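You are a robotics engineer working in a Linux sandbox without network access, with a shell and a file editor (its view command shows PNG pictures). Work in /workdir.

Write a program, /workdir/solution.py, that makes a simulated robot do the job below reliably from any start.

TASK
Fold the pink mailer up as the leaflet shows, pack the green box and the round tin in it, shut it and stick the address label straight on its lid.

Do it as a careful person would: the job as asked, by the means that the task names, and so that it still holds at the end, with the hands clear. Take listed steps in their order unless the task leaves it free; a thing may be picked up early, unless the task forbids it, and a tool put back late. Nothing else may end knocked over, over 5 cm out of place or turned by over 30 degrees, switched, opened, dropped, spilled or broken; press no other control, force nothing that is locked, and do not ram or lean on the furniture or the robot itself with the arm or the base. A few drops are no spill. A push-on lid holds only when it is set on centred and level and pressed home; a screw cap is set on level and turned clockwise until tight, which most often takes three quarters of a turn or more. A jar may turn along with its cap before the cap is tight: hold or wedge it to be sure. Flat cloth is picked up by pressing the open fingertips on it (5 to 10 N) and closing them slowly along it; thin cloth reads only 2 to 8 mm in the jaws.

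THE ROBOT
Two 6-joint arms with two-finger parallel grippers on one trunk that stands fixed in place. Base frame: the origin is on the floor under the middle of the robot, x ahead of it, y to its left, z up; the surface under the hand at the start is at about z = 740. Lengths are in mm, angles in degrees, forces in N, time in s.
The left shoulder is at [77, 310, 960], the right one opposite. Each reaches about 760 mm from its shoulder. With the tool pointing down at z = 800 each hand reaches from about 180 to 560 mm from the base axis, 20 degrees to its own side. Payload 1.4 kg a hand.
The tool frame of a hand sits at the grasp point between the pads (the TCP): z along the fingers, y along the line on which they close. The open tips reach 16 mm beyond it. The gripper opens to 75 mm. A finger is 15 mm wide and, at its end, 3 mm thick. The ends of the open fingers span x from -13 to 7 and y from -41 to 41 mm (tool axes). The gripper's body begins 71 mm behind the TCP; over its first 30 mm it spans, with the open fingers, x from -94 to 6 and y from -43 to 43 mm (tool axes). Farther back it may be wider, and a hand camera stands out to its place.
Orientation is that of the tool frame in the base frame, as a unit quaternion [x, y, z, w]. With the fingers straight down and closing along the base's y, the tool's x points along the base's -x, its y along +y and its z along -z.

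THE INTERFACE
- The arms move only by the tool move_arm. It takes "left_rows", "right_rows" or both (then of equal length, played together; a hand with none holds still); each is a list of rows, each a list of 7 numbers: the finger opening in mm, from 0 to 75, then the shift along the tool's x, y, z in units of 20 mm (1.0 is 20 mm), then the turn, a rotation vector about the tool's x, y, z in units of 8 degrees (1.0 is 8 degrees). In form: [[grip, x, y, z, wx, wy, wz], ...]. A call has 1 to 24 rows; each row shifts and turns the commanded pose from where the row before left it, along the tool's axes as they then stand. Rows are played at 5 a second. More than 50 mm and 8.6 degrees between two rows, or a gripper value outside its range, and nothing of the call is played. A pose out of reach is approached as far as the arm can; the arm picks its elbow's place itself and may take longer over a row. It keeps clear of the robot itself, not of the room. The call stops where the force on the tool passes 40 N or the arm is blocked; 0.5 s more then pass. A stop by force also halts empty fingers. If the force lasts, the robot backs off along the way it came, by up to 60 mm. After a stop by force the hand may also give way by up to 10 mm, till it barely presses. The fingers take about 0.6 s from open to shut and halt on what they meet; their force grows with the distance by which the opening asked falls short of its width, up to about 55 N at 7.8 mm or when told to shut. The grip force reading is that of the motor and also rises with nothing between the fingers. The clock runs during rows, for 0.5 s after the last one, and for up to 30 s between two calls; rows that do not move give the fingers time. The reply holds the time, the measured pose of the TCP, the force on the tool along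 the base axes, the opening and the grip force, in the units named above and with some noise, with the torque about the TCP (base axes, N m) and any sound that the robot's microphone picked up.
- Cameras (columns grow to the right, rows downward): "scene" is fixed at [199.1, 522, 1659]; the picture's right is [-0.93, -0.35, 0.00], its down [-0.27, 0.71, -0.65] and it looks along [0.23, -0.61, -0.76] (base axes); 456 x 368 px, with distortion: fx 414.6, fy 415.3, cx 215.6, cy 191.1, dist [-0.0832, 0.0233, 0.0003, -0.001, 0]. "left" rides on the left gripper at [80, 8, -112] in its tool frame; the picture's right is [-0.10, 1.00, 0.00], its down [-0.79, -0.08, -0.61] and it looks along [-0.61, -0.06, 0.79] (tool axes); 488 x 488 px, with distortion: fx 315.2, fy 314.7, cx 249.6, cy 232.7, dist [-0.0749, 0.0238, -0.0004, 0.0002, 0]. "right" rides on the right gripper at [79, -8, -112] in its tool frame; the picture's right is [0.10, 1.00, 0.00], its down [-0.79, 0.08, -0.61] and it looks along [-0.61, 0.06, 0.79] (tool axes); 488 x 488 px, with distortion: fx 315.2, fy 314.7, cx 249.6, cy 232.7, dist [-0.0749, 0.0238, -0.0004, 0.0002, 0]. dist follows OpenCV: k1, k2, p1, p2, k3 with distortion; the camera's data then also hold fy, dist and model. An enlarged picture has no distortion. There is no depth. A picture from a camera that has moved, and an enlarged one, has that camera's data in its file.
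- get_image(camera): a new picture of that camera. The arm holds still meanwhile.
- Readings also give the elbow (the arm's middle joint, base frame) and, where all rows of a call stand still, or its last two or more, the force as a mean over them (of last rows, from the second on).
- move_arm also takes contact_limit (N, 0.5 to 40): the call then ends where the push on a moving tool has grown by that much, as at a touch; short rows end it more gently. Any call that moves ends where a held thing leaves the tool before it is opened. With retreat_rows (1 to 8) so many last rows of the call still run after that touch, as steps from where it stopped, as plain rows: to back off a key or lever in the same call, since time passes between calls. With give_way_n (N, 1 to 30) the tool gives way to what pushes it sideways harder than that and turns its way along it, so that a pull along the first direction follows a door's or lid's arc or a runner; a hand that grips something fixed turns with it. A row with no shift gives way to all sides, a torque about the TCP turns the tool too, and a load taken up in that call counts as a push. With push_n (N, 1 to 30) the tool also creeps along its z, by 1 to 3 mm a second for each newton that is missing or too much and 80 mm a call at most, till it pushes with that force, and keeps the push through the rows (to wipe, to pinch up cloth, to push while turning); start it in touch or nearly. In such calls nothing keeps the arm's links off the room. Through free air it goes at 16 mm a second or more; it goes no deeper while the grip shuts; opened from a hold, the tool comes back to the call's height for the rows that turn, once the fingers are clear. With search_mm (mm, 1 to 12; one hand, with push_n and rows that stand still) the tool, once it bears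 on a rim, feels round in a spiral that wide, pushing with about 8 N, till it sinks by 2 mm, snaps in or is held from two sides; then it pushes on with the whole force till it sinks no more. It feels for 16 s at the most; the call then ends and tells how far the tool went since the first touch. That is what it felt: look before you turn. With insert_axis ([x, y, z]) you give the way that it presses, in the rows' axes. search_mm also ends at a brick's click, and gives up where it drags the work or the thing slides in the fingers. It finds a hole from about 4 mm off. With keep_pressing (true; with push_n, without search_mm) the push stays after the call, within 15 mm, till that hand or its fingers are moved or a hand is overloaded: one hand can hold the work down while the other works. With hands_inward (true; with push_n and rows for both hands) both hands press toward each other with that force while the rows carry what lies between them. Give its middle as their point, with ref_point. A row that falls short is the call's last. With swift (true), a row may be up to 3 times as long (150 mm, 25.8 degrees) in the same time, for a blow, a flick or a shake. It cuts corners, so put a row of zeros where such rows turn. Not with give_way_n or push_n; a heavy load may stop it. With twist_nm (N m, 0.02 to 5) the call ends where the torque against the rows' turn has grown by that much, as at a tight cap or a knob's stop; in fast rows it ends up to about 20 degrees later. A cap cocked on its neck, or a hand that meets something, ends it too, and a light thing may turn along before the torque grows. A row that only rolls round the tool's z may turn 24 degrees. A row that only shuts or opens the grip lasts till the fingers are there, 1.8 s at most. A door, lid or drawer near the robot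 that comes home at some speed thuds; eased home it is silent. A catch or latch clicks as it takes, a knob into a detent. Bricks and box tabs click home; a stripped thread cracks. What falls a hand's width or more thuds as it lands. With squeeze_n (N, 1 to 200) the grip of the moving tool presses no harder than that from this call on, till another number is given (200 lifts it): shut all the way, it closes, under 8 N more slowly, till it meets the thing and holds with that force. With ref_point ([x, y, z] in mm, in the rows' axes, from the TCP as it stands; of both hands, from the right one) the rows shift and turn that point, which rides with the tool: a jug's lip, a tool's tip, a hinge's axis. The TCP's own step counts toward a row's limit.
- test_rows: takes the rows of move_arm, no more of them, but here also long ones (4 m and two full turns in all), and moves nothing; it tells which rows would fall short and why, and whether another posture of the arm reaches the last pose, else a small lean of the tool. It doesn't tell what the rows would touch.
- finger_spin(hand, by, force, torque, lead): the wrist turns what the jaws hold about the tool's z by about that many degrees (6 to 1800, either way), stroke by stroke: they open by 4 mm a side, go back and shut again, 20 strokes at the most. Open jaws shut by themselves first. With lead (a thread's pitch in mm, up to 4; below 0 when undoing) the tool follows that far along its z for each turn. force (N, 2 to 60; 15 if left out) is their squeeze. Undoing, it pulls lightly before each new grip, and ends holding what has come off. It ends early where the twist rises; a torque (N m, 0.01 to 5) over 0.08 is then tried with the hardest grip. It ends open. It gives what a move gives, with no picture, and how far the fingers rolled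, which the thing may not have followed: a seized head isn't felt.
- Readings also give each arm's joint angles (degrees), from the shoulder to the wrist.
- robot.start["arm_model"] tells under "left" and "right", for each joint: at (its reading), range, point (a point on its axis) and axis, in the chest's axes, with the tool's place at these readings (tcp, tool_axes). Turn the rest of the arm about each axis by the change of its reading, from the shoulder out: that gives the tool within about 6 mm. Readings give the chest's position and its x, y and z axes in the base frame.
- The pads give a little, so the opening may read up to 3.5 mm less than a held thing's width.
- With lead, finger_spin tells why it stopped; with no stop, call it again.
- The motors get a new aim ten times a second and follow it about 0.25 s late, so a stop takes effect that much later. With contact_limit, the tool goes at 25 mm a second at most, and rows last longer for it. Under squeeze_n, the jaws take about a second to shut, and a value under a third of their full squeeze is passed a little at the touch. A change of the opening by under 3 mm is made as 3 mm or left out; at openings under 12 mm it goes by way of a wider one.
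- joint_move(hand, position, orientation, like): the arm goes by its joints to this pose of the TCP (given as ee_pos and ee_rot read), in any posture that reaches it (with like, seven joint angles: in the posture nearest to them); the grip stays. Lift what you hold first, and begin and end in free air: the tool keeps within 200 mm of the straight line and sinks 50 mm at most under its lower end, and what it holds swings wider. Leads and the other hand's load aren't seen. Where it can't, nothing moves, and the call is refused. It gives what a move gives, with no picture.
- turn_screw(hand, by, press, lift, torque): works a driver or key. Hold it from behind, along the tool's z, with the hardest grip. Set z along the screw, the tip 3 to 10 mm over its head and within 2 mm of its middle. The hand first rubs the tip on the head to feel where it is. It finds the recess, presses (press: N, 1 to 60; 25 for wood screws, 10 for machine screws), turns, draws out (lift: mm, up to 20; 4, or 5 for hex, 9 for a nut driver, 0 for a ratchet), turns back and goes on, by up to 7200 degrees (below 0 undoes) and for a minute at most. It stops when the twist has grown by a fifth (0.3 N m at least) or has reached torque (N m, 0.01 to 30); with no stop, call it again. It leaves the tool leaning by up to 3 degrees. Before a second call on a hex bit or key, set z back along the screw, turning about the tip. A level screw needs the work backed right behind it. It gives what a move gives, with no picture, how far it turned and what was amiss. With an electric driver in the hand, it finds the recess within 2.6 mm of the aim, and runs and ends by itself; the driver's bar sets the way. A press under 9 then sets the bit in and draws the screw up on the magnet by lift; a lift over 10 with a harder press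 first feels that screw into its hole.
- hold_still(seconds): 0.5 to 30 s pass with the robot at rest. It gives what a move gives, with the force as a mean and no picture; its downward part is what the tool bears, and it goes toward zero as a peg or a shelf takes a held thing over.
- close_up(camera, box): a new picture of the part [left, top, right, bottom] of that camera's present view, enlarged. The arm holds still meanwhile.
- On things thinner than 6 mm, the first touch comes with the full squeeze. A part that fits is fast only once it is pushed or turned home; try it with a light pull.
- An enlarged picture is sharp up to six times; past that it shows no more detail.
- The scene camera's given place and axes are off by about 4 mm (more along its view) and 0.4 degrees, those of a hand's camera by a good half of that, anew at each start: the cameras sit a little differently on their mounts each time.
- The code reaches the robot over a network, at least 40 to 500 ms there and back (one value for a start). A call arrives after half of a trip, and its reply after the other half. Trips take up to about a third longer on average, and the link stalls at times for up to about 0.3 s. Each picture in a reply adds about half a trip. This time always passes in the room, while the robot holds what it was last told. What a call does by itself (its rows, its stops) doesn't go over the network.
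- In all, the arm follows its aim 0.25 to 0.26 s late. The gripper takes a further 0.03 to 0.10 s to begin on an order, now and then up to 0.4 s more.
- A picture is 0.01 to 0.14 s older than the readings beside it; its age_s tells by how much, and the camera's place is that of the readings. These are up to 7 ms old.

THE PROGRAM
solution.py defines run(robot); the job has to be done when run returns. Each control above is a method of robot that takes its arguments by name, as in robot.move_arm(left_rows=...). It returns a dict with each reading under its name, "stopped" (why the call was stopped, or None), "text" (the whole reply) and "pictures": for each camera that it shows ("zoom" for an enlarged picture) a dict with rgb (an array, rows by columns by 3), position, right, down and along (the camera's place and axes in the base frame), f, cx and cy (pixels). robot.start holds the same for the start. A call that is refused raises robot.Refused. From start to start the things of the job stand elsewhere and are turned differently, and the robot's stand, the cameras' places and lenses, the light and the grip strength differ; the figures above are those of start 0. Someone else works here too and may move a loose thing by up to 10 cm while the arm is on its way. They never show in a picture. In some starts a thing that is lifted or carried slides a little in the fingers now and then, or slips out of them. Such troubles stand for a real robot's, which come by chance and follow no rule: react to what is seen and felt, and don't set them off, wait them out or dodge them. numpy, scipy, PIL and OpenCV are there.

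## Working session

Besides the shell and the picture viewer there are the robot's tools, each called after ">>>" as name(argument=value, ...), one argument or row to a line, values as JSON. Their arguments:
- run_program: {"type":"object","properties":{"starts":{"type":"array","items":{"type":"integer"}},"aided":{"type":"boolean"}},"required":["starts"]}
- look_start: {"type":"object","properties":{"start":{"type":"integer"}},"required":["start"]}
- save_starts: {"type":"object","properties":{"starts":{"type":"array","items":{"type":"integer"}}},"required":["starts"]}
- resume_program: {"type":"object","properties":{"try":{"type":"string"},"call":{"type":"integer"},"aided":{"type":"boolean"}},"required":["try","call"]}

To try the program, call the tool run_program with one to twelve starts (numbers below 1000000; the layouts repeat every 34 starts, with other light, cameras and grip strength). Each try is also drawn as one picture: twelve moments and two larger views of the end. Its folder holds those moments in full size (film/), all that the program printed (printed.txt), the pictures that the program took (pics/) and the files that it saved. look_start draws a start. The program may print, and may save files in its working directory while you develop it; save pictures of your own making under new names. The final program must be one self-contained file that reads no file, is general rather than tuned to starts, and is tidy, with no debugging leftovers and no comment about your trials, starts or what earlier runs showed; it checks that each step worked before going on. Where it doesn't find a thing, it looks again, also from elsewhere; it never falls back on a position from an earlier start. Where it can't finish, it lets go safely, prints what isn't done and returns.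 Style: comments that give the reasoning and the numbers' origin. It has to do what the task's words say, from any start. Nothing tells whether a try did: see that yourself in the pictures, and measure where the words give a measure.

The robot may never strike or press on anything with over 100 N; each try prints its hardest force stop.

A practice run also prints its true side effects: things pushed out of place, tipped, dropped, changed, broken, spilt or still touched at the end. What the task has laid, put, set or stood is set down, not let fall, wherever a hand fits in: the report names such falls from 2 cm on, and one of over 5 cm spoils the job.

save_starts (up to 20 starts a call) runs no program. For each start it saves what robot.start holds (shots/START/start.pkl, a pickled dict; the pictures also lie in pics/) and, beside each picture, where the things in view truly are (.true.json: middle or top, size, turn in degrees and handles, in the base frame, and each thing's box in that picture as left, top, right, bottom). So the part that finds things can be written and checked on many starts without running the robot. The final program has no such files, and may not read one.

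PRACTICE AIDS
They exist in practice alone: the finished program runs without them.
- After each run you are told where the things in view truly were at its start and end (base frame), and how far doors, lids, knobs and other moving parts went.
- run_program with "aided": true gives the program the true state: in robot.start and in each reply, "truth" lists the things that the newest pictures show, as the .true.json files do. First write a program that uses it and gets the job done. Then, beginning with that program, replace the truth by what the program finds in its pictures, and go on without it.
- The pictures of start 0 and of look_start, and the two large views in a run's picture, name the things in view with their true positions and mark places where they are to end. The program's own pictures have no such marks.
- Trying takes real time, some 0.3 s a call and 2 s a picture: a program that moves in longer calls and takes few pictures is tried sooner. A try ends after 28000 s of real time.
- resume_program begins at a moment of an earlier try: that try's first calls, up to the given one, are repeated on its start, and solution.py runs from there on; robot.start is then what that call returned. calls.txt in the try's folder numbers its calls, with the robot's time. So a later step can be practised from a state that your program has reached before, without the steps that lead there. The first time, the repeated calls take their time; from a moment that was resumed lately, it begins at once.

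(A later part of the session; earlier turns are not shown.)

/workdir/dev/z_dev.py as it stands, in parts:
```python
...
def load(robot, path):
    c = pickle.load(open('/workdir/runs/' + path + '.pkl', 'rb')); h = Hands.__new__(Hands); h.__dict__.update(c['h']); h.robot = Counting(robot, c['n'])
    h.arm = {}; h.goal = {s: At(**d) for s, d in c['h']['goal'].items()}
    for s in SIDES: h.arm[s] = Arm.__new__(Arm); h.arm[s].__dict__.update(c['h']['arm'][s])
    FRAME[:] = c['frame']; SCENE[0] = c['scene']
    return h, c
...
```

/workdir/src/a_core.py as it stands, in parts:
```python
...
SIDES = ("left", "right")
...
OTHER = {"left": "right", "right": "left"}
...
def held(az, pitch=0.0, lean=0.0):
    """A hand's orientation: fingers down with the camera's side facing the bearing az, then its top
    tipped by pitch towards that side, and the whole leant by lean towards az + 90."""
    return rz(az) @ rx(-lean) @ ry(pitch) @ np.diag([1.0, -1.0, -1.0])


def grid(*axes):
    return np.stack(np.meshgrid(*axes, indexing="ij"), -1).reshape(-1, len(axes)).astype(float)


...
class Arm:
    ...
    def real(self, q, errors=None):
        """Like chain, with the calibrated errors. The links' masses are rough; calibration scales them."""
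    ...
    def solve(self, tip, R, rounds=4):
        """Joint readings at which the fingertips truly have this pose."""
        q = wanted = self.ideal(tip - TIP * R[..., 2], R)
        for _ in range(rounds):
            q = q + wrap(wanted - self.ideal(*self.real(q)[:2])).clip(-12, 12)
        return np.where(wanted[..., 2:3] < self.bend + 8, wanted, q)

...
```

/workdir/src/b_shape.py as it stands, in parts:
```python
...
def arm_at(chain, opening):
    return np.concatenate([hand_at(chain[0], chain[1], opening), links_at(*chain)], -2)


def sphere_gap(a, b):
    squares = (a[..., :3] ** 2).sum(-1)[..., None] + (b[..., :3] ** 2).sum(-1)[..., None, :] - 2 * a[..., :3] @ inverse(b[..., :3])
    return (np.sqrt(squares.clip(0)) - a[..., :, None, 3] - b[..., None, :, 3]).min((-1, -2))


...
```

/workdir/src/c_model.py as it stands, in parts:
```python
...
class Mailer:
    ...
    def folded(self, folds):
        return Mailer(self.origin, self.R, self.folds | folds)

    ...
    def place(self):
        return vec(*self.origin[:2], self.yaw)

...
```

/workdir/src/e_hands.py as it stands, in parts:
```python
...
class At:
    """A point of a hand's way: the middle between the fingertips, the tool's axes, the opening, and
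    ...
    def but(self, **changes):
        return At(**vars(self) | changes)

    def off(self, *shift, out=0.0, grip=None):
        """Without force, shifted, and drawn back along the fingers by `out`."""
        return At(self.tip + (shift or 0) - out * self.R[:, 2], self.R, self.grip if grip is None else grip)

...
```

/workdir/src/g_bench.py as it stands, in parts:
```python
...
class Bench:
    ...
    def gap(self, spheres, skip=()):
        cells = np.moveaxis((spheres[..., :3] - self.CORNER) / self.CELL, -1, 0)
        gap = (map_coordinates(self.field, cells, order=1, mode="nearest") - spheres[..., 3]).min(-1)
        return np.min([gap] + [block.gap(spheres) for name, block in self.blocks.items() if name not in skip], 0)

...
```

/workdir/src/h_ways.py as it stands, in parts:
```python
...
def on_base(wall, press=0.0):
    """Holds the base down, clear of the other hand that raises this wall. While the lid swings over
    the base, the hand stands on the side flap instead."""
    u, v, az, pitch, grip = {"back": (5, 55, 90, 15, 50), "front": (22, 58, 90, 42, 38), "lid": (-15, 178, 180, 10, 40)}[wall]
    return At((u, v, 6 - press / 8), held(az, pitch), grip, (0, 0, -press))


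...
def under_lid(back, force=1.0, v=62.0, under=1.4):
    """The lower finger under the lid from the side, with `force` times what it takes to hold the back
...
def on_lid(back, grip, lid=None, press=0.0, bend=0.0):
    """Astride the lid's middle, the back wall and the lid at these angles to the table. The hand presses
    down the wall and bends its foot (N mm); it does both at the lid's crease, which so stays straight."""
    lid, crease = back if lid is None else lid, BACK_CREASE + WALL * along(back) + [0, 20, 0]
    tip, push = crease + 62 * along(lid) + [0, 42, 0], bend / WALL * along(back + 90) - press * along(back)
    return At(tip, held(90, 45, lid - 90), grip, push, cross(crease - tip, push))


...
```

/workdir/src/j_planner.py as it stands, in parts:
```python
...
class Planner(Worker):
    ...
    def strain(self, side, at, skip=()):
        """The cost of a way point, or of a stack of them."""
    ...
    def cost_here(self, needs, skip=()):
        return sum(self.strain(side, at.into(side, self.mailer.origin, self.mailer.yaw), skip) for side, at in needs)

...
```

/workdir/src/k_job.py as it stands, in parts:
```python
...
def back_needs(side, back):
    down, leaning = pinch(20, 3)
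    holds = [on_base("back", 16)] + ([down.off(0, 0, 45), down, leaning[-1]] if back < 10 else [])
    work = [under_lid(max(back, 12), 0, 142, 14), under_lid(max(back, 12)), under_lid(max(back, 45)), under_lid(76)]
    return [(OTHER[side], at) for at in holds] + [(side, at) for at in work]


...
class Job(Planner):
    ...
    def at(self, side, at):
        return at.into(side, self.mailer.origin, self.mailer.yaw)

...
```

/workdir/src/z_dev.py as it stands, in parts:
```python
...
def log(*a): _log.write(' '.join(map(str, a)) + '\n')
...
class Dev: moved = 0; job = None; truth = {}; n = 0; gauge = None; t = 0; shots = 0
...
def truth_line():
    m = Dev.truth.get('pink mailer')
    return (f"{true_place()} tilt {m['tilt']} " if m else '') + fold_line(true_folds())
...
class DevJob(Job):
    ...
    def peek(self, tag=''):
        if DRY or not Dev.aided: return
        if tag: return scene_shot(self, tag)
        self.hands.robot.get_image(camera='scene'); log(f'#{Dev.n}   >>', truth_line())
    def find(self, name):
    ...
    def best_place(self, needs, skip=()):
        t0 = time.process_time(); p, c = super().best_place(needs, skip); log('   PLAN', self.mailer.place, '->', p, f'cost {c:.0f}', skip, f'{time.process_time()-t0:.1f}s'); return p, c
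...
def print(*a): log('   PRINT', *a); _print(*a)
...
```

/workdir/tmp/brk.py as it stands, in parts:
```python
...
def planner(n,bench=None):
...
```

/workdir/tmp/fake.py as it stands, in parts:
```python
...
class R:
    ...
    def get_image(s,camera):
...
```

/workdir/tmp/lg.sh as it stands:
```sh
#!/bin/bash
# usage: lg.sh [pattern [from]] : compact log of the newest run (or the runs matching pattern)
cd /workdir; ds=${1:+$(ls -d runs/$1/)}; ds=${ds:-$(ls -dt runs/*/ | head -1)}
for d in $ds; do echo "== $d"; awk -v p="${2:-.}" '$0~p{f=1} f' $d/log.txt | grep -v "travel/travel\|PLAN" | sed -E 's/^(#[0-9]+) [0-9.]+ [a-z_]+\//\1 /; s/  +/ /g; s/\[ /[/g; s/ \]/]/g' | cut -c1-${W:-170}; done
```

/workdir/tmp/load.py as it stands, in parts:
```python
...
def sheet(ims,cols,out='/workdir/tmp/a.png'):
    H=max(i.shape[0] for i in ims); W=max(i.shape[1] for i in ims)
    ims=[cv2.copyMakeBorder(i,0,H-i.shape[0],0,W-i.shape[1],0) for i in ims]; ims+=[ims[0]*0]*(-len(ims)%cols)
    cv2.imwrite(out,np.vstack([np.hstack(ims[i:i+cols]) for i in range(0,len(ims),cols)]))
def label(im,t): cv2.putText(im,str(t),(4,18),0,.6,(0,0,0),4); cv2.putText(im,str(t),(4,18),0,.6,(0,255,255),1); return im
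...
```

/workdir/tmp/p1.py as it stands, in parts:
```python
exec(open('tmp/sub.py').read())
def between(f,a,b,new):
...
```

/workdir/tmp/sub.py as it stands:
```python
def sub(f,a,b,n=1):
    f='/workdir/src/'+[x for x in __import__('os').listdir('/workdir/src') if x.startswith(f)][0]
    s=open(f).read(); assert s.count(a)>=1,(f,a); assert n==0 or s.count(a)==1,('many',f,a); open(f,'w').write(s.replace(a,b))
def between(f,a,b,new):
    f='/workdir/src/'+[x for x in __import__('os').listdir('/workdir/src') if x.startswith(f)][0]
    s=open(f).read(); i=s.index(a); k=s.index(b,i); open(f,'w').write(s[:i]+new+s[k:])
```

View /workdir/tmp/a.png

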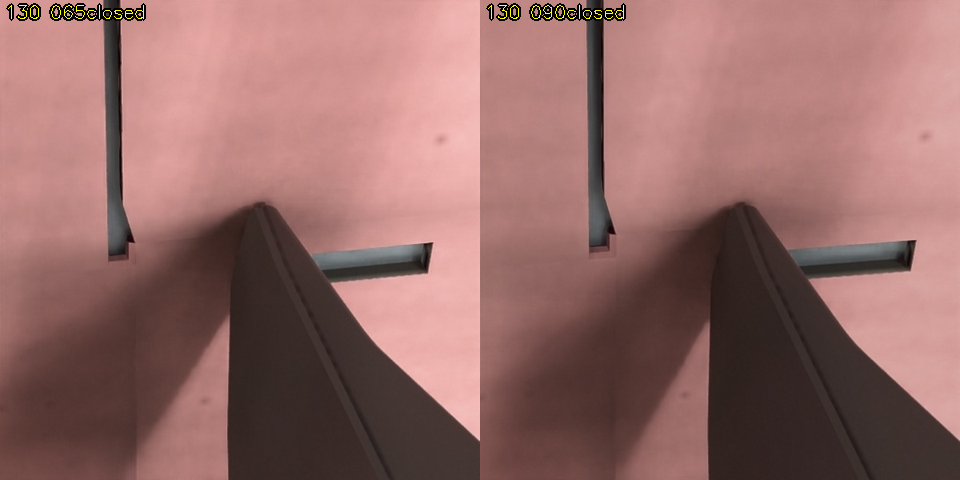

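```bash
cd /workdir; W=125 tmp/lg.sh '096*153' '^#82' | head -34; ls runs/096_start153/pics | tail -22 | tr '\n' ' '
```

```text
== runs/096_start153/
#82 >> [345.6 26.5 -21.1] tilt 0 B=10 Rbe=14 Rw=1
#83 lift_lid L8 at [175.6 52.2 44.8] d [1.9 9.5 -7.2] r [1.2 0.5 1.2] F [7.9 2.8 -4.9] w 59.1 
#84 >> [348.6 26.5 -23.1] tilt 8 B=5 lid=2 Lw=8 Rfe=8 Rbe=7 Ro=8 Rw=1
#85 lift_lid R2 at [79.9 -93.9 8.1] d [6.4 -1.7 -1.6] r [-0.6 -1.9 -0.1] F [2. 0.3 16.2] w 65.7 
#86 let_go R14 at [59.3 -96.6 103.6] d [2.2 -0.3 0.7] r [-0.5 -1.4 -0.] F [-2.7 -4.3 -1.9] w 66.3 
#88 hold_base R3 at [2.8 -55.2 17.7] d [-2.2 -0.2 -0.3] r [-0.1 0.6 -0.] F [1.6 -0.6 2.2] w 50.2 
#89 hold_base R9 at [4.4 -55.9 3.4] d [-0.6 -0.9 -0.6] r [-0.4 -0. -0.] F [-0.3 1.3 16.4] w 50.2 
#90 >> [347.6 26.5 -24.1] tilt 4 B=10 lid=2 Lw=15 Rfe=4 Rbe=3 Ro=4 Rt=1 Ri=1 Rw=1
#91 lift_lid L24 at [48.7 62.8 122.6] d [-2.8 0.8 -0.4] r [0.2 0.9 0.3] F [10.7 3.4 -0.4] w 45.2 
#92 >> [347.6 25.5 -24.1] tilt 0 B=82 lid=7 Lw=11 Rfe=1 Rbe=-2 Ro=1 Rt=1 Ri=1 Rw=1
#93 lift_lid L5 at [72.4 63.4 121.5] d [-0.1 1.4 1.7] r [0.4 -0.1 -0.1] F [-0.3 1.8 1.] w 2.6 
#94 raise_back L9 at [86.7 63.7 117.5] d [-0. 1.7 1.] r [0.3 -0.7 -0.7] F [-11.9 -0.1 0.3] w 2.3 
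#95 >> [344.6 26.5 -23.1] tilt 0 B=71 lid=8 tuck=-1 Lw=5 Rfe=1 Rbe=-2 Ro=1 Rt=1 Ri=1 Rw=1
#96 let_go R13 at [6.3 -74. 96.6] d [1.3 1.7 0.4] r [0.3 -0.3 -0.1] F [-0.3 -0.2 -1.9] w 50.2 
#98 shift L1 at [95.2 61.2 117.4] d [4.7 -0.8 0.4] r [0.1 -0.6 0.9] F [10.5 1.7 0.4] w 2.3 
#99 shift L4 at [84.9 61.2 116.4] d [-5.6 -0.8 -0.7] r [0. 1.8 0.7] F [0.5 -0.1 0.5] w 2.3 
#103 LOOK r true [363.5 1.4 -11.1] tilt 0 B=68 lid=8 tuck=-1 Lw=2 Rfe=1 Rbe=-1 Ro=1 Rt=1 Ri=1 Rw=1 | moved [-8.5 -6.6 -0.1] |
#105 hold_base R3 at [-16.8 -179.5 18.5] d [-1.8 -1.5 -0.] r [0.1 -0.1 -0.5] F [-1. 0.3 2.9] w 39.9 
#106 hold_base R7 at [-16.7 -179. 1.6] d [-1.7 -1. -2.9] r [-0.4 0.2 0.3] F [0.4 0.9 10.5] w 39.9 
#107 raise_back L17 at [-24.6 68.3 90.3] d [13.3 6.3 11.8] r [0.5 -3.7 2.4] F [0.3 0.8 10.2] w 2.3 
#109 >> [353.5 2.5 -8.1] tilt 0 B=68 lid=47 tuck=-1 Lw=1 Rfe=1 Rbe=-1 Rw=1
#110 raise_back L14 at [86.9 61.6 118.] d [1.9 -0.4 0.7] r [-0.3 0. 0.6] F [-1.5 0.1 -0.2] w 50.2 
#111 let_go L7 at [171.2 113.8 164.8] d [72.5 -4.7 -22.4] r [-1.6 -18.9 0.] F [-3.6 -0.5 0.3] w 50.2 
#112 let_go R11 at [-27.4 -175.3 100.3] d [1.5 2.7 2.] r [0.4 -0.3 0.4] F [0.9 -0.1 -2.] w 39.9 
#116 LOOK l true [353.5 2.5 -8.1] tilt 0 B=54 lid=22 tuck=-1 Lw=6 Rfe=1 Rbe=-1 Rw=1 | moved [-10. 1. 3.] | err [10. -1. -3.] 
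===== FAILED raising the back wall
 PRINT FAILED raising the back wall
100_scene.json 100_scene.png 107_scene.json 107_scene.png 109_scene.json 109_scene.png 112_scene.json 112_scene.png 119_right.json 119_right.png 120_scene.json 120_scene.png 121_left.json 121_left.png 129_scene.json 129_scene.png 135_left.json 135_left.png 136_scene.json 136_scene.png 137_right.json 137_right.png 
```

```bash
cd /workdir; cat > tmp/sc.py <<'E'
"""usage: sc.py cols run:pic ... : crops of scene pictures round the mailer, enlarged"""
import sys,glob,cv2,numpy as np,json
exec(open('/workdir/tmp/load.py').read())
ims=[]
for a in sys.argv[2:]:
    r,ps=a.split(':'); d=glob.glob(f'/workdir/runs/{r}')[0]
    for p in ps.split(','):
        f=glob.glob(f'{d}/pics/{int(p):03d}_*.png')[0]; im=cv2.imread(f)
        if 'scene' in f:
            b,g,rr=cv2.split(im.astype(int)); m=(rr+b-2*g>0.13*(rr+g))&(rr-g>25)&(b>.8*g); m[:130]=0; m=cv2.erode(m.astype('u1'),np.ones((3,3))); y,x=np.median(np.argwhere(m),0).astype(int)
            x=np.clip(x,95,456-95); y=np.clip(y-15,85,368-85); im=im[y-85:y+85,x-95:x+95]
        ims.append(label(cv2.resize(im,(475,425) if 'scene' in f else (425,425),interpolation=cv2.INTER_CUBIC),f'{d[-3:]} {p}'))
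sheet(ims,int(sys.argv[1]))
E
python3 tmp/sc.py 3 '096*153:107,109,129' '096*162:112,115,132'; ls runs/096_start162/pics | grep png | sed -n 60,85p | tr '\n' ' '
```

```text
183_scene.png 184_right.png 192_left.png 193_scene.png 194_right.png 202_left.png 203_scene.png 204_right.png 215_right.png 216_scene.png 217_left.png 225_right.png 226_scene.png 227_left.png 235_right.png 236_scene.png 237_left.png 243_right.png 244_scene.png 245_left.png 257_right.png 258_scene.png 259_left.png Traceback (most recent call last):
  File "/workdir/tmp/sc.py", line 8, in <module>
    f=glob.glob(f'{d}/pics/{int(p):03d}_*.png')[0]; im=cv2.imread(f)
      ~~~~~~~~~~~~~~~~~~~~~~~~~~~~~~~~~~~~~~~~~^^^
IndexError: list index out of range
```

```bash
cd /workdir; ls runs/096_start162/pics | grep scene.png | tr '\n' ' ' | sed 's/_scene.png//g'; python3 - <<'E'
exec(open('tmp/sub.py').read())
sub('z',"""        self.hands.robot.get_image(camera='scene'); log(f'#{Dev.n}   >>', truth_line())""","""        im = self.hands.robot.get_image(camera='scene')['pictures']['scene']['rgb']; log(f'#{Dev.n}   >>', truth_line())
        sc = Dev.scene; d = np.array([sc['right'], sc['down'], sc['along']]) @ (self.mailer.at(20, 0, 70) - sc['position'])
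        x, y = int(np.clip(sc['cx'] + sc['f']*d[0]/d[2], 95, 360)), int(np.clip(sc['cy'] + sc['f']*d[1]/d[2], 85, 282))
        cv2.imwrite(f'v{Dev.n:03d}.jpg', cv2.resize(np.asarray(im)[y-85:y+85, x-95:x+95, ::-1], None, fx=2.5, fy=2.5, interpolation=cv2.INTER_CUBIC))""")
E
cat tmp/vs.py
```

```text
000 080 092 096 108 110 117 119 122 130 139 146 155 159 164 166 170 175 183 193 203 216 226 236 244 258 import sys,glob,cv2,numpy as np
exec(open('/workdir/tmp/load.py').read())
r,size,cols=sys.argv[1],int(sys.argv[2]),int(sys.argv[3]); pat=sys.argv[4] if len(sys.argv)>4 else 'v*.jpg'
ims=[]
for f in sorted(glob.glob(f'/workdir/runs/{r}/{pat}')):
    im=cv2.imread(f); ims.append(label(cv2.resize(im,(size,size*im.shape[0]//im.shape[1]),interpolation=cv2.INTER_AREA),f.split('/')[-2][9:]+' '+f.split('/')[-1][1:-4]))
sheet(ims,cols)
```

```bash
cd /workdir; python3 tmp/sc.py 3 '096*153:107,109,129' '096*162:117,119,122'
```

```text
(no output)
```

View /workdir/tmp/a.png

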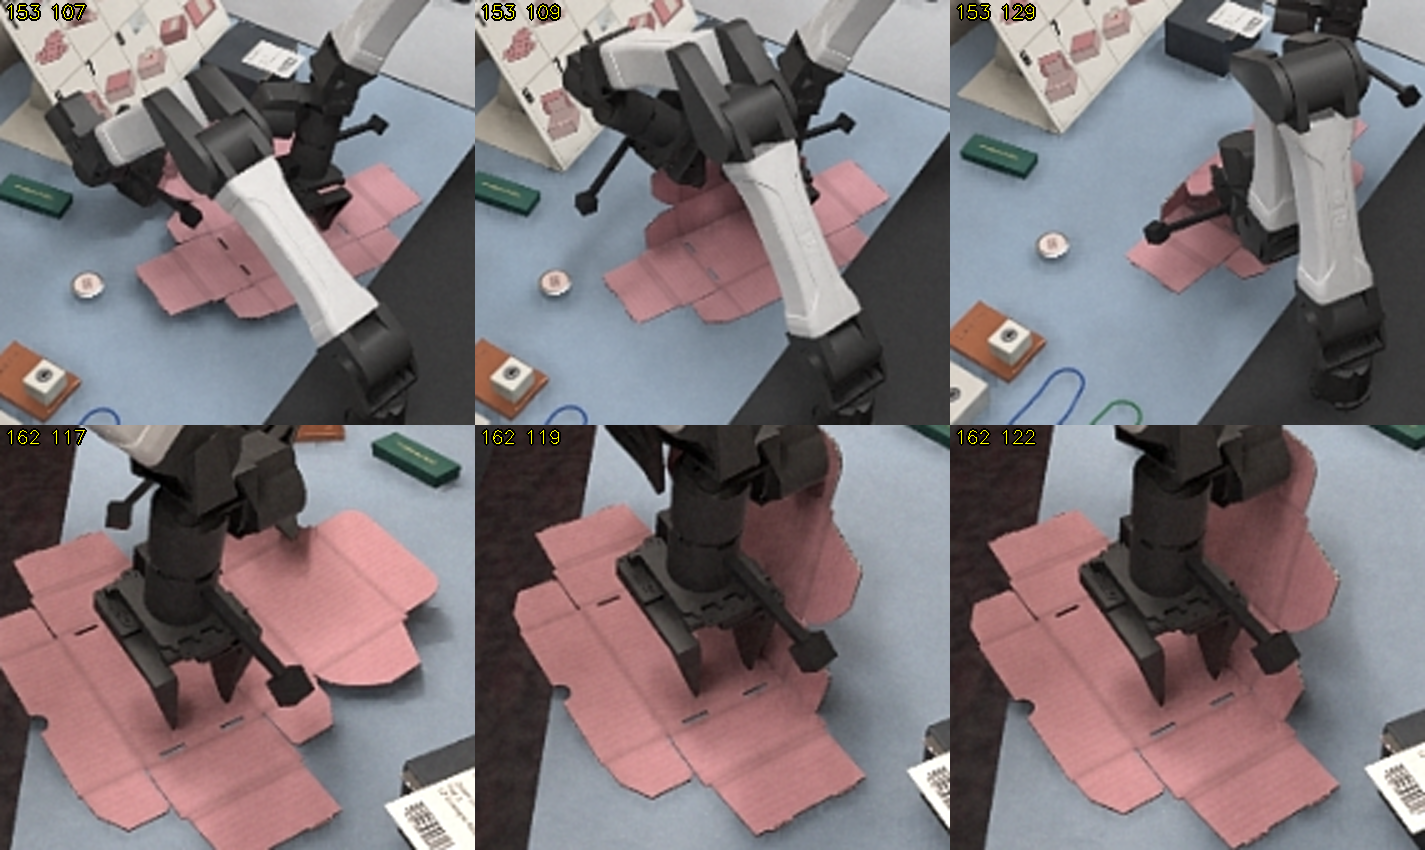

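```bash
cd /workdir; W=125 tmp/lg.sh '096*162' '^#103' | head -14; cat > tmp/t1.py <<'E'
exec(open('tmp/brk.py').read())
J=[planner(n) for n in range(0,34,2)]
J=[j for j in J if j.cost_here(back_needs('left',0))<45]
print(len(J))
res=[]
for u,v,az,pitch,lean,grip in grid([-25,0],[15,40],[90,120,150,180],[5,20,35],[0,-15,-30],[30]):
    if az>90 and lean: continue
    at=At((u,v,4),held(az,pitch,lean),grip,(0,0,-16)); G=[];H=[];C=[]
    for j in J:
        a=j.at('right',at); arm=j.hands.arm['right']; S=arm_at(arm.real(arm.solve(a.tip,a.R)),grip); S=S[S[:,2]>775]
        G.append(j.mailer.folded({'back':84,'lid':6}).gap(S)); C.append(j.strain('right',a))
        h=[]
        for w in (under_lid(76),under_lid(40),on_lid(82,0)):
            b=j.at('left',w); h.append(sphere_gap(S,arm_at(j.hands.arm['left'].real(j.hands.arm['left'].solve(b.tip,b.R)),b.grip)))
        H.append(min(h))
    res.append((min(min(G),min(H)-10,25)-np.percentile(C,85)/3,u,v,az,pitch,lean,min(G),min(H),np.percentile(C,85),max(C)))
for r in sorted(res)[::-1][:12]: print(np.round(r))
at=on_base('back',16)
for j in J[:5]:
    a=j.at('right',at); arm=j.hands.arm['right']; S=arm_at(arm.real(arm.solve(a.tip,a.R)),50); print(j.mailer.folded({'back':84,'lid':6}).gap(S[S[:,2]>775]).round(),end=' ')
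E
python3 tmp/t1.py
```

```text
== runs/096_start162/
#103 >> [362.3 -19. 30.4] tilt 4 B=59 lid=17 Lw=3 Rfe=4 Rbe=7 Ro=4 Rt=1 Ri=1
#104 let_go R13 at [5.6 -79.2 97.5] d [0.6 -3.4 1.2] r [-0.1 -0.2 -0.1] F [5. 1.6 -2.7] w 50.0 
#106 shift L1 at [89.5 54.7 123.6] d [-1. -7.3 6.6] r [-1.9 0.2 -0.8] F [3. -3. -0.7] w 2.1 
#107 shift L6 at [88.8 53.3 124.4] d [-1.7 -8.7 7.4] r [-2. -0.3 -0.5] F [-1.8 0.7 0.9] w 2.1 
#111 LOOK r true [374.9 -55.1 4.4] tilt 12 B=50 lid=16 tuck=-1 Lfe=1 Lw=4 Rfe=4 Rbe=7 Ro=4 Rt=1 Ri=1 | moved [2.9 -47.1 -4.6]
#113 hold_base R3 at [-16.1 -176.9 19.1] d [-1.1 1.1 0.6] r [0.1 0.1 -0.1] F [-1.1 -0.1 3.1] w 39.7 
#114 hold_base R7 at [-12.4 -173.6 3.6] d [2.6 4.4 -0.9] r [0.7 -0.5 -0.] F [-0.4 -1.4 13.9] w 39.7 
#115 raise_back L18 at [-34.8 91.9 64.4] d [3.2 29.9 -14.1] r [4.6 0.1 5.1] F [-4.8 8.8 9.5] w 2.1 
#117 >> [368.8 -65.1 7.4] tilt 0 B=50 lid=16 tuck=-1 Lfe=1 Lbe=-11 Lw=-2 Rfe=1 Rbe=-12 Ri=1
#118 raise_back L14 at [90.1 54.3 127.2] d [5.1 -7.7 9.8] r [-1.9 -2.1 -0.5] F [2. -1. 1.] w 50.0 
#119 let_go L7 at [100.3 113.2 189.2] d [1.6 -5.4 2.] r [-1.1 -0.5 -0.3] F [-6.3 1.5 -2.6] w 50.0 
#120 let_go R11 at [-30. -176.9 99.1] d [-1.2 1.1 0.8] r [-1.5 -0.7 -0.1] F [0.5 0.4 -1.9] w 39.7 
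#124 LOOK l true [380.8 -66.2 3.4] tilt 0 F=1 B=81 lid=-2 tuck=-1 Lfe=1 Lbe=-1 Lw=8 Rfe=1 Rbe=-2 Rt=-1 Ri=1 | moved [5.9 -11.
15
[ -8. -25.  40.  90.  35.   0.  -7.  72.   3. 371.]
[-17. -25.  15.  90.  35.   0. -17.  49.   0. 343.]
[-18. -25.  15.  90.  20.   0. -18.   2.   0. 196.]
[-18. -25.  40.  90.  20.   0. -18.  22.   0. 213.]
[-24. -25.  40.  90.   5.   0. -17. -14.   0. 109.]
[-29. -25.  15.  90.  20. -30. -29.   2.   0.  52.]
[-29. -25.  15.  90.  35. -30. -29.  44.   0.  34.]
[-30.   0.  15.  90.  20.   0. -30.  -7.   0.   6.]
[-31.   0.  40.  90.  20. -15. -31.  18.   0.  28.]
[-31.   0.  15.  90.  35.   0. -31.  44.   0.  54.]
[-31.   0.  40.  90.  20.   0. -31.  15.   0.   9.]
[-32.   0.  15.  90.  20. -15. -32.  -4.   0.   0.]
-29.0 -30.0 -29.0 -20.0 -35.0 
```

```bash
cd /workdir; awk '/^def run\(robot\)/{f=1} f' runs/039_start5/solution.py | cut -c1-200 | head -24; cut -c1-170 runs/039_start5/log.txt | head -24
```

```text
def run(robot):
    j=back(robot,'034_start5/s0'); h=j.hands
    sh=(35,20,0)
    h.move(left=[lid(j,90,90,0,shift=(0,0,2)),lid(j,90,90,0,shift=(35,20,2)),lid(j,90,90,0,push=(0,0,-9),M=130,shift=sh)],speed=80); j.note()
    h.move(left=[lid(j,B,B,0,push=(0,0,-9),M=130+(B-90)*4,shift=sh) for B in (100,110,120,130,140)],speed=80); j.note()
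    wait(h,14); j.note()
    h.move(left=[lid(j,B,B,0,push=(0,0,-(B-70)/7),M=(B-80)*3,shift=sh) for B in (125,110,95)]+[lid(j,85,85,0,shift=(25,20,0))],speed=80)
    h.move(left=[lid(j,85,85,50,shift=(25,20,0))]*3+[lid(j,85,85,50,shift=(25,20,0),out=100)]); expect(j,back=79); 
    if DRY: j.mailer.origin+=[20,20,0]
    j.look(); keep(j,'s0')
    a,b=j.hold_base('left',22,58,pitch=42,grip=38)
    h.move(left=[j.at((22,200,170),held(90,42),38),j.at((22,110,110))]+a,right=[j.at((-79,-65,90),held(-90,10),75)]); h.move(left=b,speed=40); j.note()
    j.pinch('right','front',(-41.5,-60),(-111.5,-60),-90,12,lean=34); expect(j,front=13); j.look(); keep(j,'s1')
    F0=j.mailer.folds['front']; s0=57.5*sind(F0)
    w=fr(j,F0,s0,-12,50,0,gap=7)
    h.move(right=[At(w.tip+[0,0,45],w.R,50),At(w.tip+[0,0,10])]); h.move(right=[At(w.tip-[0,0,1]),At(w.tip+[0,0,1])],speed=40)
    def P_(t): return fr(j,t,np.interp(t,[F0,40,90],[s0+1,16,15]),np.interp(t,[30,80,135],[-12,0,10]),np.interp(t,[40,90],[50,30]),np.interp(t,[F0,50,90,135],[1.5,4.5,5.5,7]))
    for lo,hi in ((F0,36),(40,56),(60,76),(80,101),(105,141)):
        ts=np.arange(lo,hi,5.); h.move(right=[P_(t) for t in ts],speed=60); log('cmd',ts[-1]); j.note(front=ts[-1])
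    wait(h,14); j.note()
    h.move(right=[P_(t) for t in (125,110)]+[fr(j,t,15,0,30,0) for t in (95,80,70)],speed=60)
    h.move(right=[At(h.goal['right'].tip+[0,0,50])]); expect(j,front=79); j.look(); keep(j,'s2')
#32 53.5 L at [ 82.8  90.1 110.2] d [ -6.2   8.1 -11.2] r [2.9 1.4 0.7] F [ 3.1 -2.   8.1] w 2.1 g 51.3 
#33   >> M[351.0, -80.0, 744.0] 5.0 tilt 2 Lw=-2 lid=15 Lbe=9 tuck=-1 B=73 Lo=2 Lt=1
    NEAR L left wing:-1 
    TIGHT body 6 arms 99 real 253
#34 56.3 L at [-2.3 81.2 84.3] d [ 0.7 -0.8  5.8] r [-0.7  1.1 -0.2] F [-3.   2.2 13.3] w 2.2 g 51.1 
#35   >> M[343.0, -77.0, 742.0] -3.0 tilt 0 Lw=5 lid=31 Lbe=8 Lo=-1 tuck=-1 Lfe=1 Lt=1 B=110 F=1
    NEAR L lid:1 tuck:-2 left wing:-3 
#37   >> M[354.0, -78.0, 741.0] -3.0 tilt 0 Lw=2 Lfe=1 lid=4 Lbe=-1 Lt=1 tuck=-1 F=1 B=136
    NEAR L lid:3 tuck:0 left wing:-3 
#38 74.1 L at [ 92.   84.4 118.7] d [ 2.6  2.4 -2.2] r [0.6 0.8 0.4] F [-5.8  1.9 -0.4] w 2.1 g 51.1 
#39 76.7 L at [ 98.7 154.9 186.3] d [ 3.1  2.2 -5.1] r [0.5 1.8 0.4] F [ 5.  -1.7 -0.8] w 50.1 g 0.0 
#40   >> M[356.0, -80.0, 741.0] -2.0 tilt 0 Lw=6 tuck=-1 Lbe=4 lid=2 Rbe=-1
SAVED s0 call 40
#41 80.3 L at [23.8 58.9 16.3] d [1.8 0.9 4.3] r [-0.6  0.9  0.2] F [-4.2  2.8  2.8] w 38.4 g 0.1 
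#41 80.3 R at [-81.2 -65.6  89.5] d [-2.2 -0.6 -0.5] r [ 0.1 -0.3  0.3] F [-0.4  0.1 -0.2] w 75.0 g 0.0 
#42 83.2 L at [20.  61.5 -0.1] d [-2.   3.5  1.9] r [0.3 1.6 0.2] F [ 0.2  0.4 21.4] w 38.2 g 0.0 
#43   >> M[357.0, -80.0, 741.0] -3.0 tilt 0 Lbe=4 B=72 Lt=1 Lw=4 Lfe=1 F=1 lid=1
#44 84.7 R at [-75.7 -59.1  13.2] d [3.3 0.9 2.4] r [-0.2 -0.7  0.3] F [-0.5 -0.7  1.4] w 75.0 g 0.0 
#45 87.4 R at [-81.  -59.3  -0.7] d [-2.   0.7  1.5] r [0.1 0.6 0.1] F [ 2.8  0.4 19.8] w 74.6 g 0.0 
#46 93.6 R at [-82.2 -59.4  -0.6] d [-3.2  0.6  1.6] r [-0.   0.6  0.1] F [-2.7 -0.4 20.6] w 64.4 g 5.6 
#47 96.4 R at [-60.5 -59.9  10.4] d [ 8.5  0.1 -9. ] r [-0.2 -3.   1.1] F [ 1.2 -0.2 14.7] w 38.4 g 0.1 
#48   >> M[357.0, -80.0, 741.0] -3.0 tilt 0 Lbe=4 B=65 Lt=1 Lfe=1 Lw=4
    NEAR R lid:-4 tuck:-2 
#49 100.6 R at [-70.  -58.8  57.9] d [-1.   1.2 -2.1] r [-0.3  0.1  0.4] F [-0.6  0.6 -3.6] w 75.0 g 0.0 
```

```bash
cd /workdir; cat > tmp/t1.py <<'E'
exec(open('tmp/brk.py').read())
J=[planner(n) for n in range(34)]
S_=[min(SIDES,key=lambda s:j.cost_here(back_needs(s,0))) for j in J]
JS=[(j,s) for j,s in zip(J,S_) if j.cost_here(back_needs(s,0))<45]
print(len(JS))
res=[]
for u,v,az,pitch,lean,grip in grid([-20,-5],[55],[90,105,120],[42,50,58],[0,12],[24]):
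    at=At((u,v,4),held(az,pitch,lean),grip,(0,0,-18)); G=[];C=[];G2=[]
    for j,s in JS:
        h=OTHER[s]; a=j.at(h,at); arm=j.hands.arm[h]; S=arm_at(arm.real(arm.solve(a.tip,a.R)),grip); S=S[S[:,2]>765]
        G.append(j.mailer.folded({'back':98,'lid':4}).gap(S)); G2.append(j.mailer.folded({'back':84,'lid':6}).gap(S)); C.append(j.strain(h,a))
    print(np.round([u,v,az,pitch,lean]),'gap',np.round([min(G),np.median(G),min(G2)]),'cost',np.round(np.percentile(C,[50,75,90,100])))
E
python3 tmp/t1.py
```

```text
29
[-20.  55.  90.  42.   0.] gap [-6. -2. -5.] cost [  0.  51. 244. 468.]
[-20.  55.  90.  42.  12.] gap [ 7. 13. 20.] cost [  6. 258. 612. 909.]
[-20.  55.  90.  50.   0.] gap [-0.  5.  3.] cost [  0. 129. 405. 686.]
[-20.  55.  90.  50.  12.] gap [ 8. 20. 20.] cost [ 33. 249. 603. 970.]
[-20.  55.  90.  58.   0.] gap [ 6.  6. 11.] cost [ 25. 215. 542. 869.]
[-20.  55.  90.  58.  12.] gap [14. 16. 16.] cost [ 110.  300.  651. 1011.]
[-20.  55. 105.  42.   0.] gap [ 3.  6. 19.] cost [   0.  626. 1029. 1428.]
[-20.  55. 105.  42.  12.] gap [20. 20. 20.] cost [   5.  722. 1262. 1559.]
[-20.  55. 105.  50.   0.] gap [ 9. 11. 22.] cost [   2.  918. 1328. 1726.]
[-20.  55. 105.  50.  12.] gap [20. 20. 20.] cost [  29.  875. 1386. 1578.]
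[-20.  55. 105.  58.   0.] gap [16. 16. 18.] cost [  32.  952. 1561. 1978.]
[-20.  55. 105.  58.  12.] gap [20. 20. 20.] cost [  59. 1042. 1586. 2125.]
[-20.  55. 120.  42.   0.] gap [ 9.  9. 21.] cost [ 119. 1553. 2374. 2553.]
[-20.  55. 120.  42.  12.] gap [20. 20. 20.] cost [ 172. 1646. 2445. 2575.]
[-20.  55. 120.  50.   0.] gap [18. 18. 22.] cost [ 274. 1891. 2716. 2974.]
[-20.  55. 120.  50.  12.] gap [20. 20. 20.] cost [ 299. 1707. 2490. 4138.]
[-20.  55. 120.  58.   0.] gap [20. 20. 20.] cost [ 421. 2097. 2921. 4970.]
[-20.  55. 120.  58.  12.] gap [-39.  21. -27.] cost [  398.  1784.  2531. 10198.]
[-5. 55. 90. 42.  0.] gap [-10. -10.  -8.] cost [  0.   1.  90. 259.]
[-5. 55. 90. 42. 12.] gap [ 3.  8. 13.] cost [  0.  98. 362. 584.]
[-5. 55. 90. 50.  0.] gap [-9. -9. -0.] cost [  0.  23. 198. 439.]
[-5. 55. 90. 50. 12.] gap [ 5. 16. 14.] cost [  4. 102. 358. 635.]
[-5. 55. 90. 58.  0.] gap [-9. -9.  6.] cost [  0. 132. 298. 601.]
[-5. 55. 90. 58. 12.] gap [10. 16. 16.] cost [ 13. 164. 401. 629.]
[ -5.  55. 105.  42.   0.] gap [-8. -8. 11.] cost [   0.  367.  695. 1054.]
[ -5.  55. 105.  42.  12.] gap [11. 16. 20.] cost [  34.  467.  894. 1104.]
[ -5.  55. 105.  50.   0.] gap [-4. -4. 14.] cost [   0.  529.  955. 1344.]
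[ -5.  55. 105.  50.  12.] gap [17. 20. 20.] cost [  45.  613. 1007. 1204.]
[ -5.  55. 105.  58.   0.] gap [ 1.  1. 16.] cost [   0.  664. 1165. 1522.]
[ -5.  55. 105.  58.  12.] gap [16. 16. 16.] cost [  20.  751. 1142. 1455.]
[ -5.  55. 120.  42.   0.] gap [-5. -5. 21.] cost [  21. 1127. 1859. 2083.]
[ -5.  55. 120.  42.  12.] gap [17. 17. 20.] cost [  52. 1196. 1938. 2327.]
[ -5.  55. 120.  50.   0.] gap [ 3.  3. 22.] cost [ 106. 1478. 2192. 2453.]
[ -5.  55. 120.  50.  12.] gap [20. 20. 20.] cost [ 136. 1272. 2005. 2692.]
[ -5.  55. 120.  58.   0.] gap [13. 13. 20.] cost [ 209. 1694. 2383. 2923.]
[ -5.  55. 120.  58.  12.] gap [-16.  21. -29.] cost [ 200. 1355. 2065. 6741.]
```

```bash
cd /workdir; cat > tmp/t1.py <<'E'
exec(open('tmp/brk.py').read())
for n in range(34):
    j=planner(n); s=min(SIDES,key=lambda s:j.cost_here(back_needs(s,0)))
    if j.cost_here(back_needs(s,0))>=45: continue
    c=[j.strain(s,j.at(s,on_lid(b,0).but(push=(0,0,-11)))) for b in (52,68,100,112,125,140)]
    c.append(j.strain(s,j.at(s,on_lid(70,50).off(0,0,15,out=80)))); c.append(j.strain(s,j.at(s,on_lid(70,50).off(0,70,25))))
    h=OTHER[s]; a=j.at(h,on_base('back',16)); arm=j.hands.arm[h]; S=arm_at(arm.real(arm.solve(a.tip,a.R)),50); S=S[S[:,2]>765]
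    print(n,s[0],j.mailer.place.round(),np.round(c),'gap',np.round([j.mailer.folded({'back':b,'lid':8}).gap(S) for b in (55,60,65)]))
E
python3 tmp/t1.py
```

```text
0 l [363. -50.  19.] [  0.   0.   0.   0.   0. 120.   0.   0.] gap [21. 21. 13.]
1 l [381. -84.  16.] [ 8.  0.  0.  0.  0. 24.  0.  0.] gap [21. 21. 12.]
2 l [346.  55.   3.] [1087.    0.    0.    0.    4.  932.  177.    4.] gap [21. 21. 21.]
3 l [308. -15. -21.] [4415.  765.    0.    0.    0.  206. 1492. 1307.] gap [21. 21. 21.]
4 l [359. -36.  -9.] [5259.  371.    0.    0.    0.    0.  920.  773.] gap [21. 21. 21.]
5 l [338. -79.   2.] [637.   0.   0.   0.   0. 176.   0.   0.] gap [21. 21. 20.]
6 l [361.  15. -12.] [5561.  694.    0.    0.    0.   18. 1391. 1214.] gap [21. 21. 21.]
7 r [248. 101.   1.] [   0.    0.    0.    3.  358. 1242.    0.    0.] gap [21. 21. 21.]
8 l [341.   7.   5.] [472.   0.   0.   0.   0. 302.   2.   0.] gap [21. 21. 21.]
10 l [318. -14.  29.] [  0.   0.   0.  10. 196. 572.   0.   0.] gap [21. 21. 12.]
11 l [254.   8.  -9.] [ 235.    0.    0.    0.  279. 1872.   40.    0.] gap [21. 21. 21.]
12 l [287. 158. -14.] [2352.  164.   30.  143.  511. 2278. 1346.  628.] gap [21. 21. 21.]
13 l [ 387. -132.   -2.] [7980.  782.    0.    0.    0.    0. 1079.  360.] gap [21. 21. 16.]
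14 l [321. -39.   4.] [ 54.   0.   0.   0.   0. 493.   0.   0.] gap [21. 21. 21.]
15 l [292.  85.  -9.] [1726.    1.    0.    0.   57. 2595.  536.  156.] gap [21. 21. 21.]
17 l [341.  26. -20.] [6422. 1018.    0.    0.    0.   12. 1817. 1553.] gap [21. 21. 21.]
18 l [361.   5. -10.] [4834.  575.    0.    0.    0.   17. 1251. 1082.] gap [21. 21. 21.]
19 l [223.  42.  22.] [   0.    0.   26.  227.  501. 1068.    0.    0.] gap [21. 21. 21.]
20 l [311.  -7. -17.] [2840.  199.    0.    0.    0.  319. 1422.  569.] gap [21. 21. 21.]
21 l [291. -22.  -6.] [808.   0.   0.   0.  24. 832.  39.   0.] gap [21. 21. 21.]
22 l [263.  41.  -8.] [ 338.    0.    0.    0.  352. 4970.  114.    1.] gap [21. 21. 21.]
23 l [313. -69. -18.] [5974.  455.    0.    0.    0.  164. 1019.  844.] gap [21. 21. 21.]
24 l [232.  50.  -2.] [   1.    0.    0.   18. 1231. 9631.    1.    0.] gap [21. 21. 21.]
25 l [285.  62. -21.] [1927.  169.    0.    0.    0.  894. 2139.  616.] gap [21. 21. 21.]
27 l [245.  32.  20.] [  0.   0.  11. 113. 377. 995.   0.   0.] gap [21. 21. 21.]
28 l [358. -22.  31.] [  0.   0.   0.   0.   0. 148.   0.   0.] gap [21. 21. 10.]
29 l [343.  20.   4.] [787.   0.   0.   0.   0. 361.  31.   0.] gap [21. 21. 21.]
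30 l [ 350. -115.   15.] [  0.   0.   0.   0.   0. 216.   0.   0.] gap [21. 21. 11.]
32 l [ 291. -116.   17.] [  0.   0.   0.   0. 229. 990.   0.   0.] gap [21. 21. 12.]
```

```bash
cd /workdir; cat > tmp/t1.py <<'E'
exec(open('tmp/brk.py').read())
def ol(b,pitch,v=62): 
    a=on_lid(b,0); return a.but(tip=a.tip+[0,v-62,0],R=held(90,pitch,b-90),push=(0,0,-11 if b>80 else 0))
J=[planner(n) for n in range(34)]
JS=[(j,min(SIDES,key=lambda s:j.cost_here(back_needs(s,0)))) for j in J]
JS=[(j,s) for j,s in JS if j.cost_here(back_needs(s,0))<45]
print(J[0].hands.arm['left'].range.T)
for pitch in (45,55,62,70,78):
    C=np.array([[j.strain(s,j.at(s,ol(b,pitch))) for b in (55,62,68,100,112,140)] for j,s in JS])
    print(pitch,'n>45',(C>45).sum(0),'max',C.max(0).round())
    out=[]
    for j,s in JS[::3]:
        j.mailer=j.mailer.folded({'back':55}); p,c=j.best_place([(s,ol(b,pitch)) for b in (55,100,140)]); out.append(f'{c:.0f}{p.round()}'.replace('.','').replace('  ',' ')); j.mailer=j.mailer.folded({'back':0})
    print('   ',' '.join(out))
E
python3 tmp/t1.py
```

```text
[[-148.  -88.    2.  -88.    2. -118.]
 [ 173.  118.  175.   88.  178.  118.]]
45 n>45 [18 11 10  0  3 23] max [5837. 2188. 1018.   30.  227. 9631.]
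    4[402 -46 19] 14[422 50 24] 7[390  8 16] 13[418 -46 34] 8[410 -75 21] 9[398 26 19] 10[390  8 16] 10[398 -8 19] 286[402 30 20] 99[ 410 -112  21]
55 n>45 [13 11  9  3  4 23] max [ 3523.  1380.  1126.   502.   971. 19528.]
    3[390 -50 11] 40[438 46 21] 6[382 -55  9] 41[418 -46 34] 4[382 -83  9] 8[400 -38 12] 9[410 -20 16] 10[422 -8 16] 287[402 -26 17] 95[402 -38 12]
62 n>45 [11 11  6  3  6 21] max [ 2887.  1526.  1274.  1308.  2151. 20953.]
    4[ 410 -100  9] 49[ 350 -178  0] 15[398 -95  9] 83[422 -46 32] 6[ 358 -142  3] 14[ 358 -142  3] 21[ 350 -132  0] 29[ 350 -120  0] 290[422 -66 23] 11[ 358 -120  0]
70 n>45 [10  9  5  6  8 22] max [ 2522.  1836.  1599.  2280.  3432. 24568.]
    7[ 388 -178  3] 34[ 340 -178  -7] 21[ 372 -178  0] 255[312 -95 -12] 3[ 400 -162  3] 28[ 380 -178  0] 88[ 372 -158  -3] 65[ 332 -178  -7] 376[398 132 12] 101[ 372 -158  -3]
78 n>45 [ 9  8  7  7 10 26] max [ 3235.  2520.  2334. 11892. 17897. 30931.]
    22[ 438 -158  3] 57[ 342 -178 -12] 55[ 358 -178  -9] 279[350 -75 -12] 31[ 410 -162  -2] 55[ 358 -178  -9] 57[ 350 -178 -12] 72[ 350 -178 -12] 185[320 75  0] 73[ 350 -178 -12]
```

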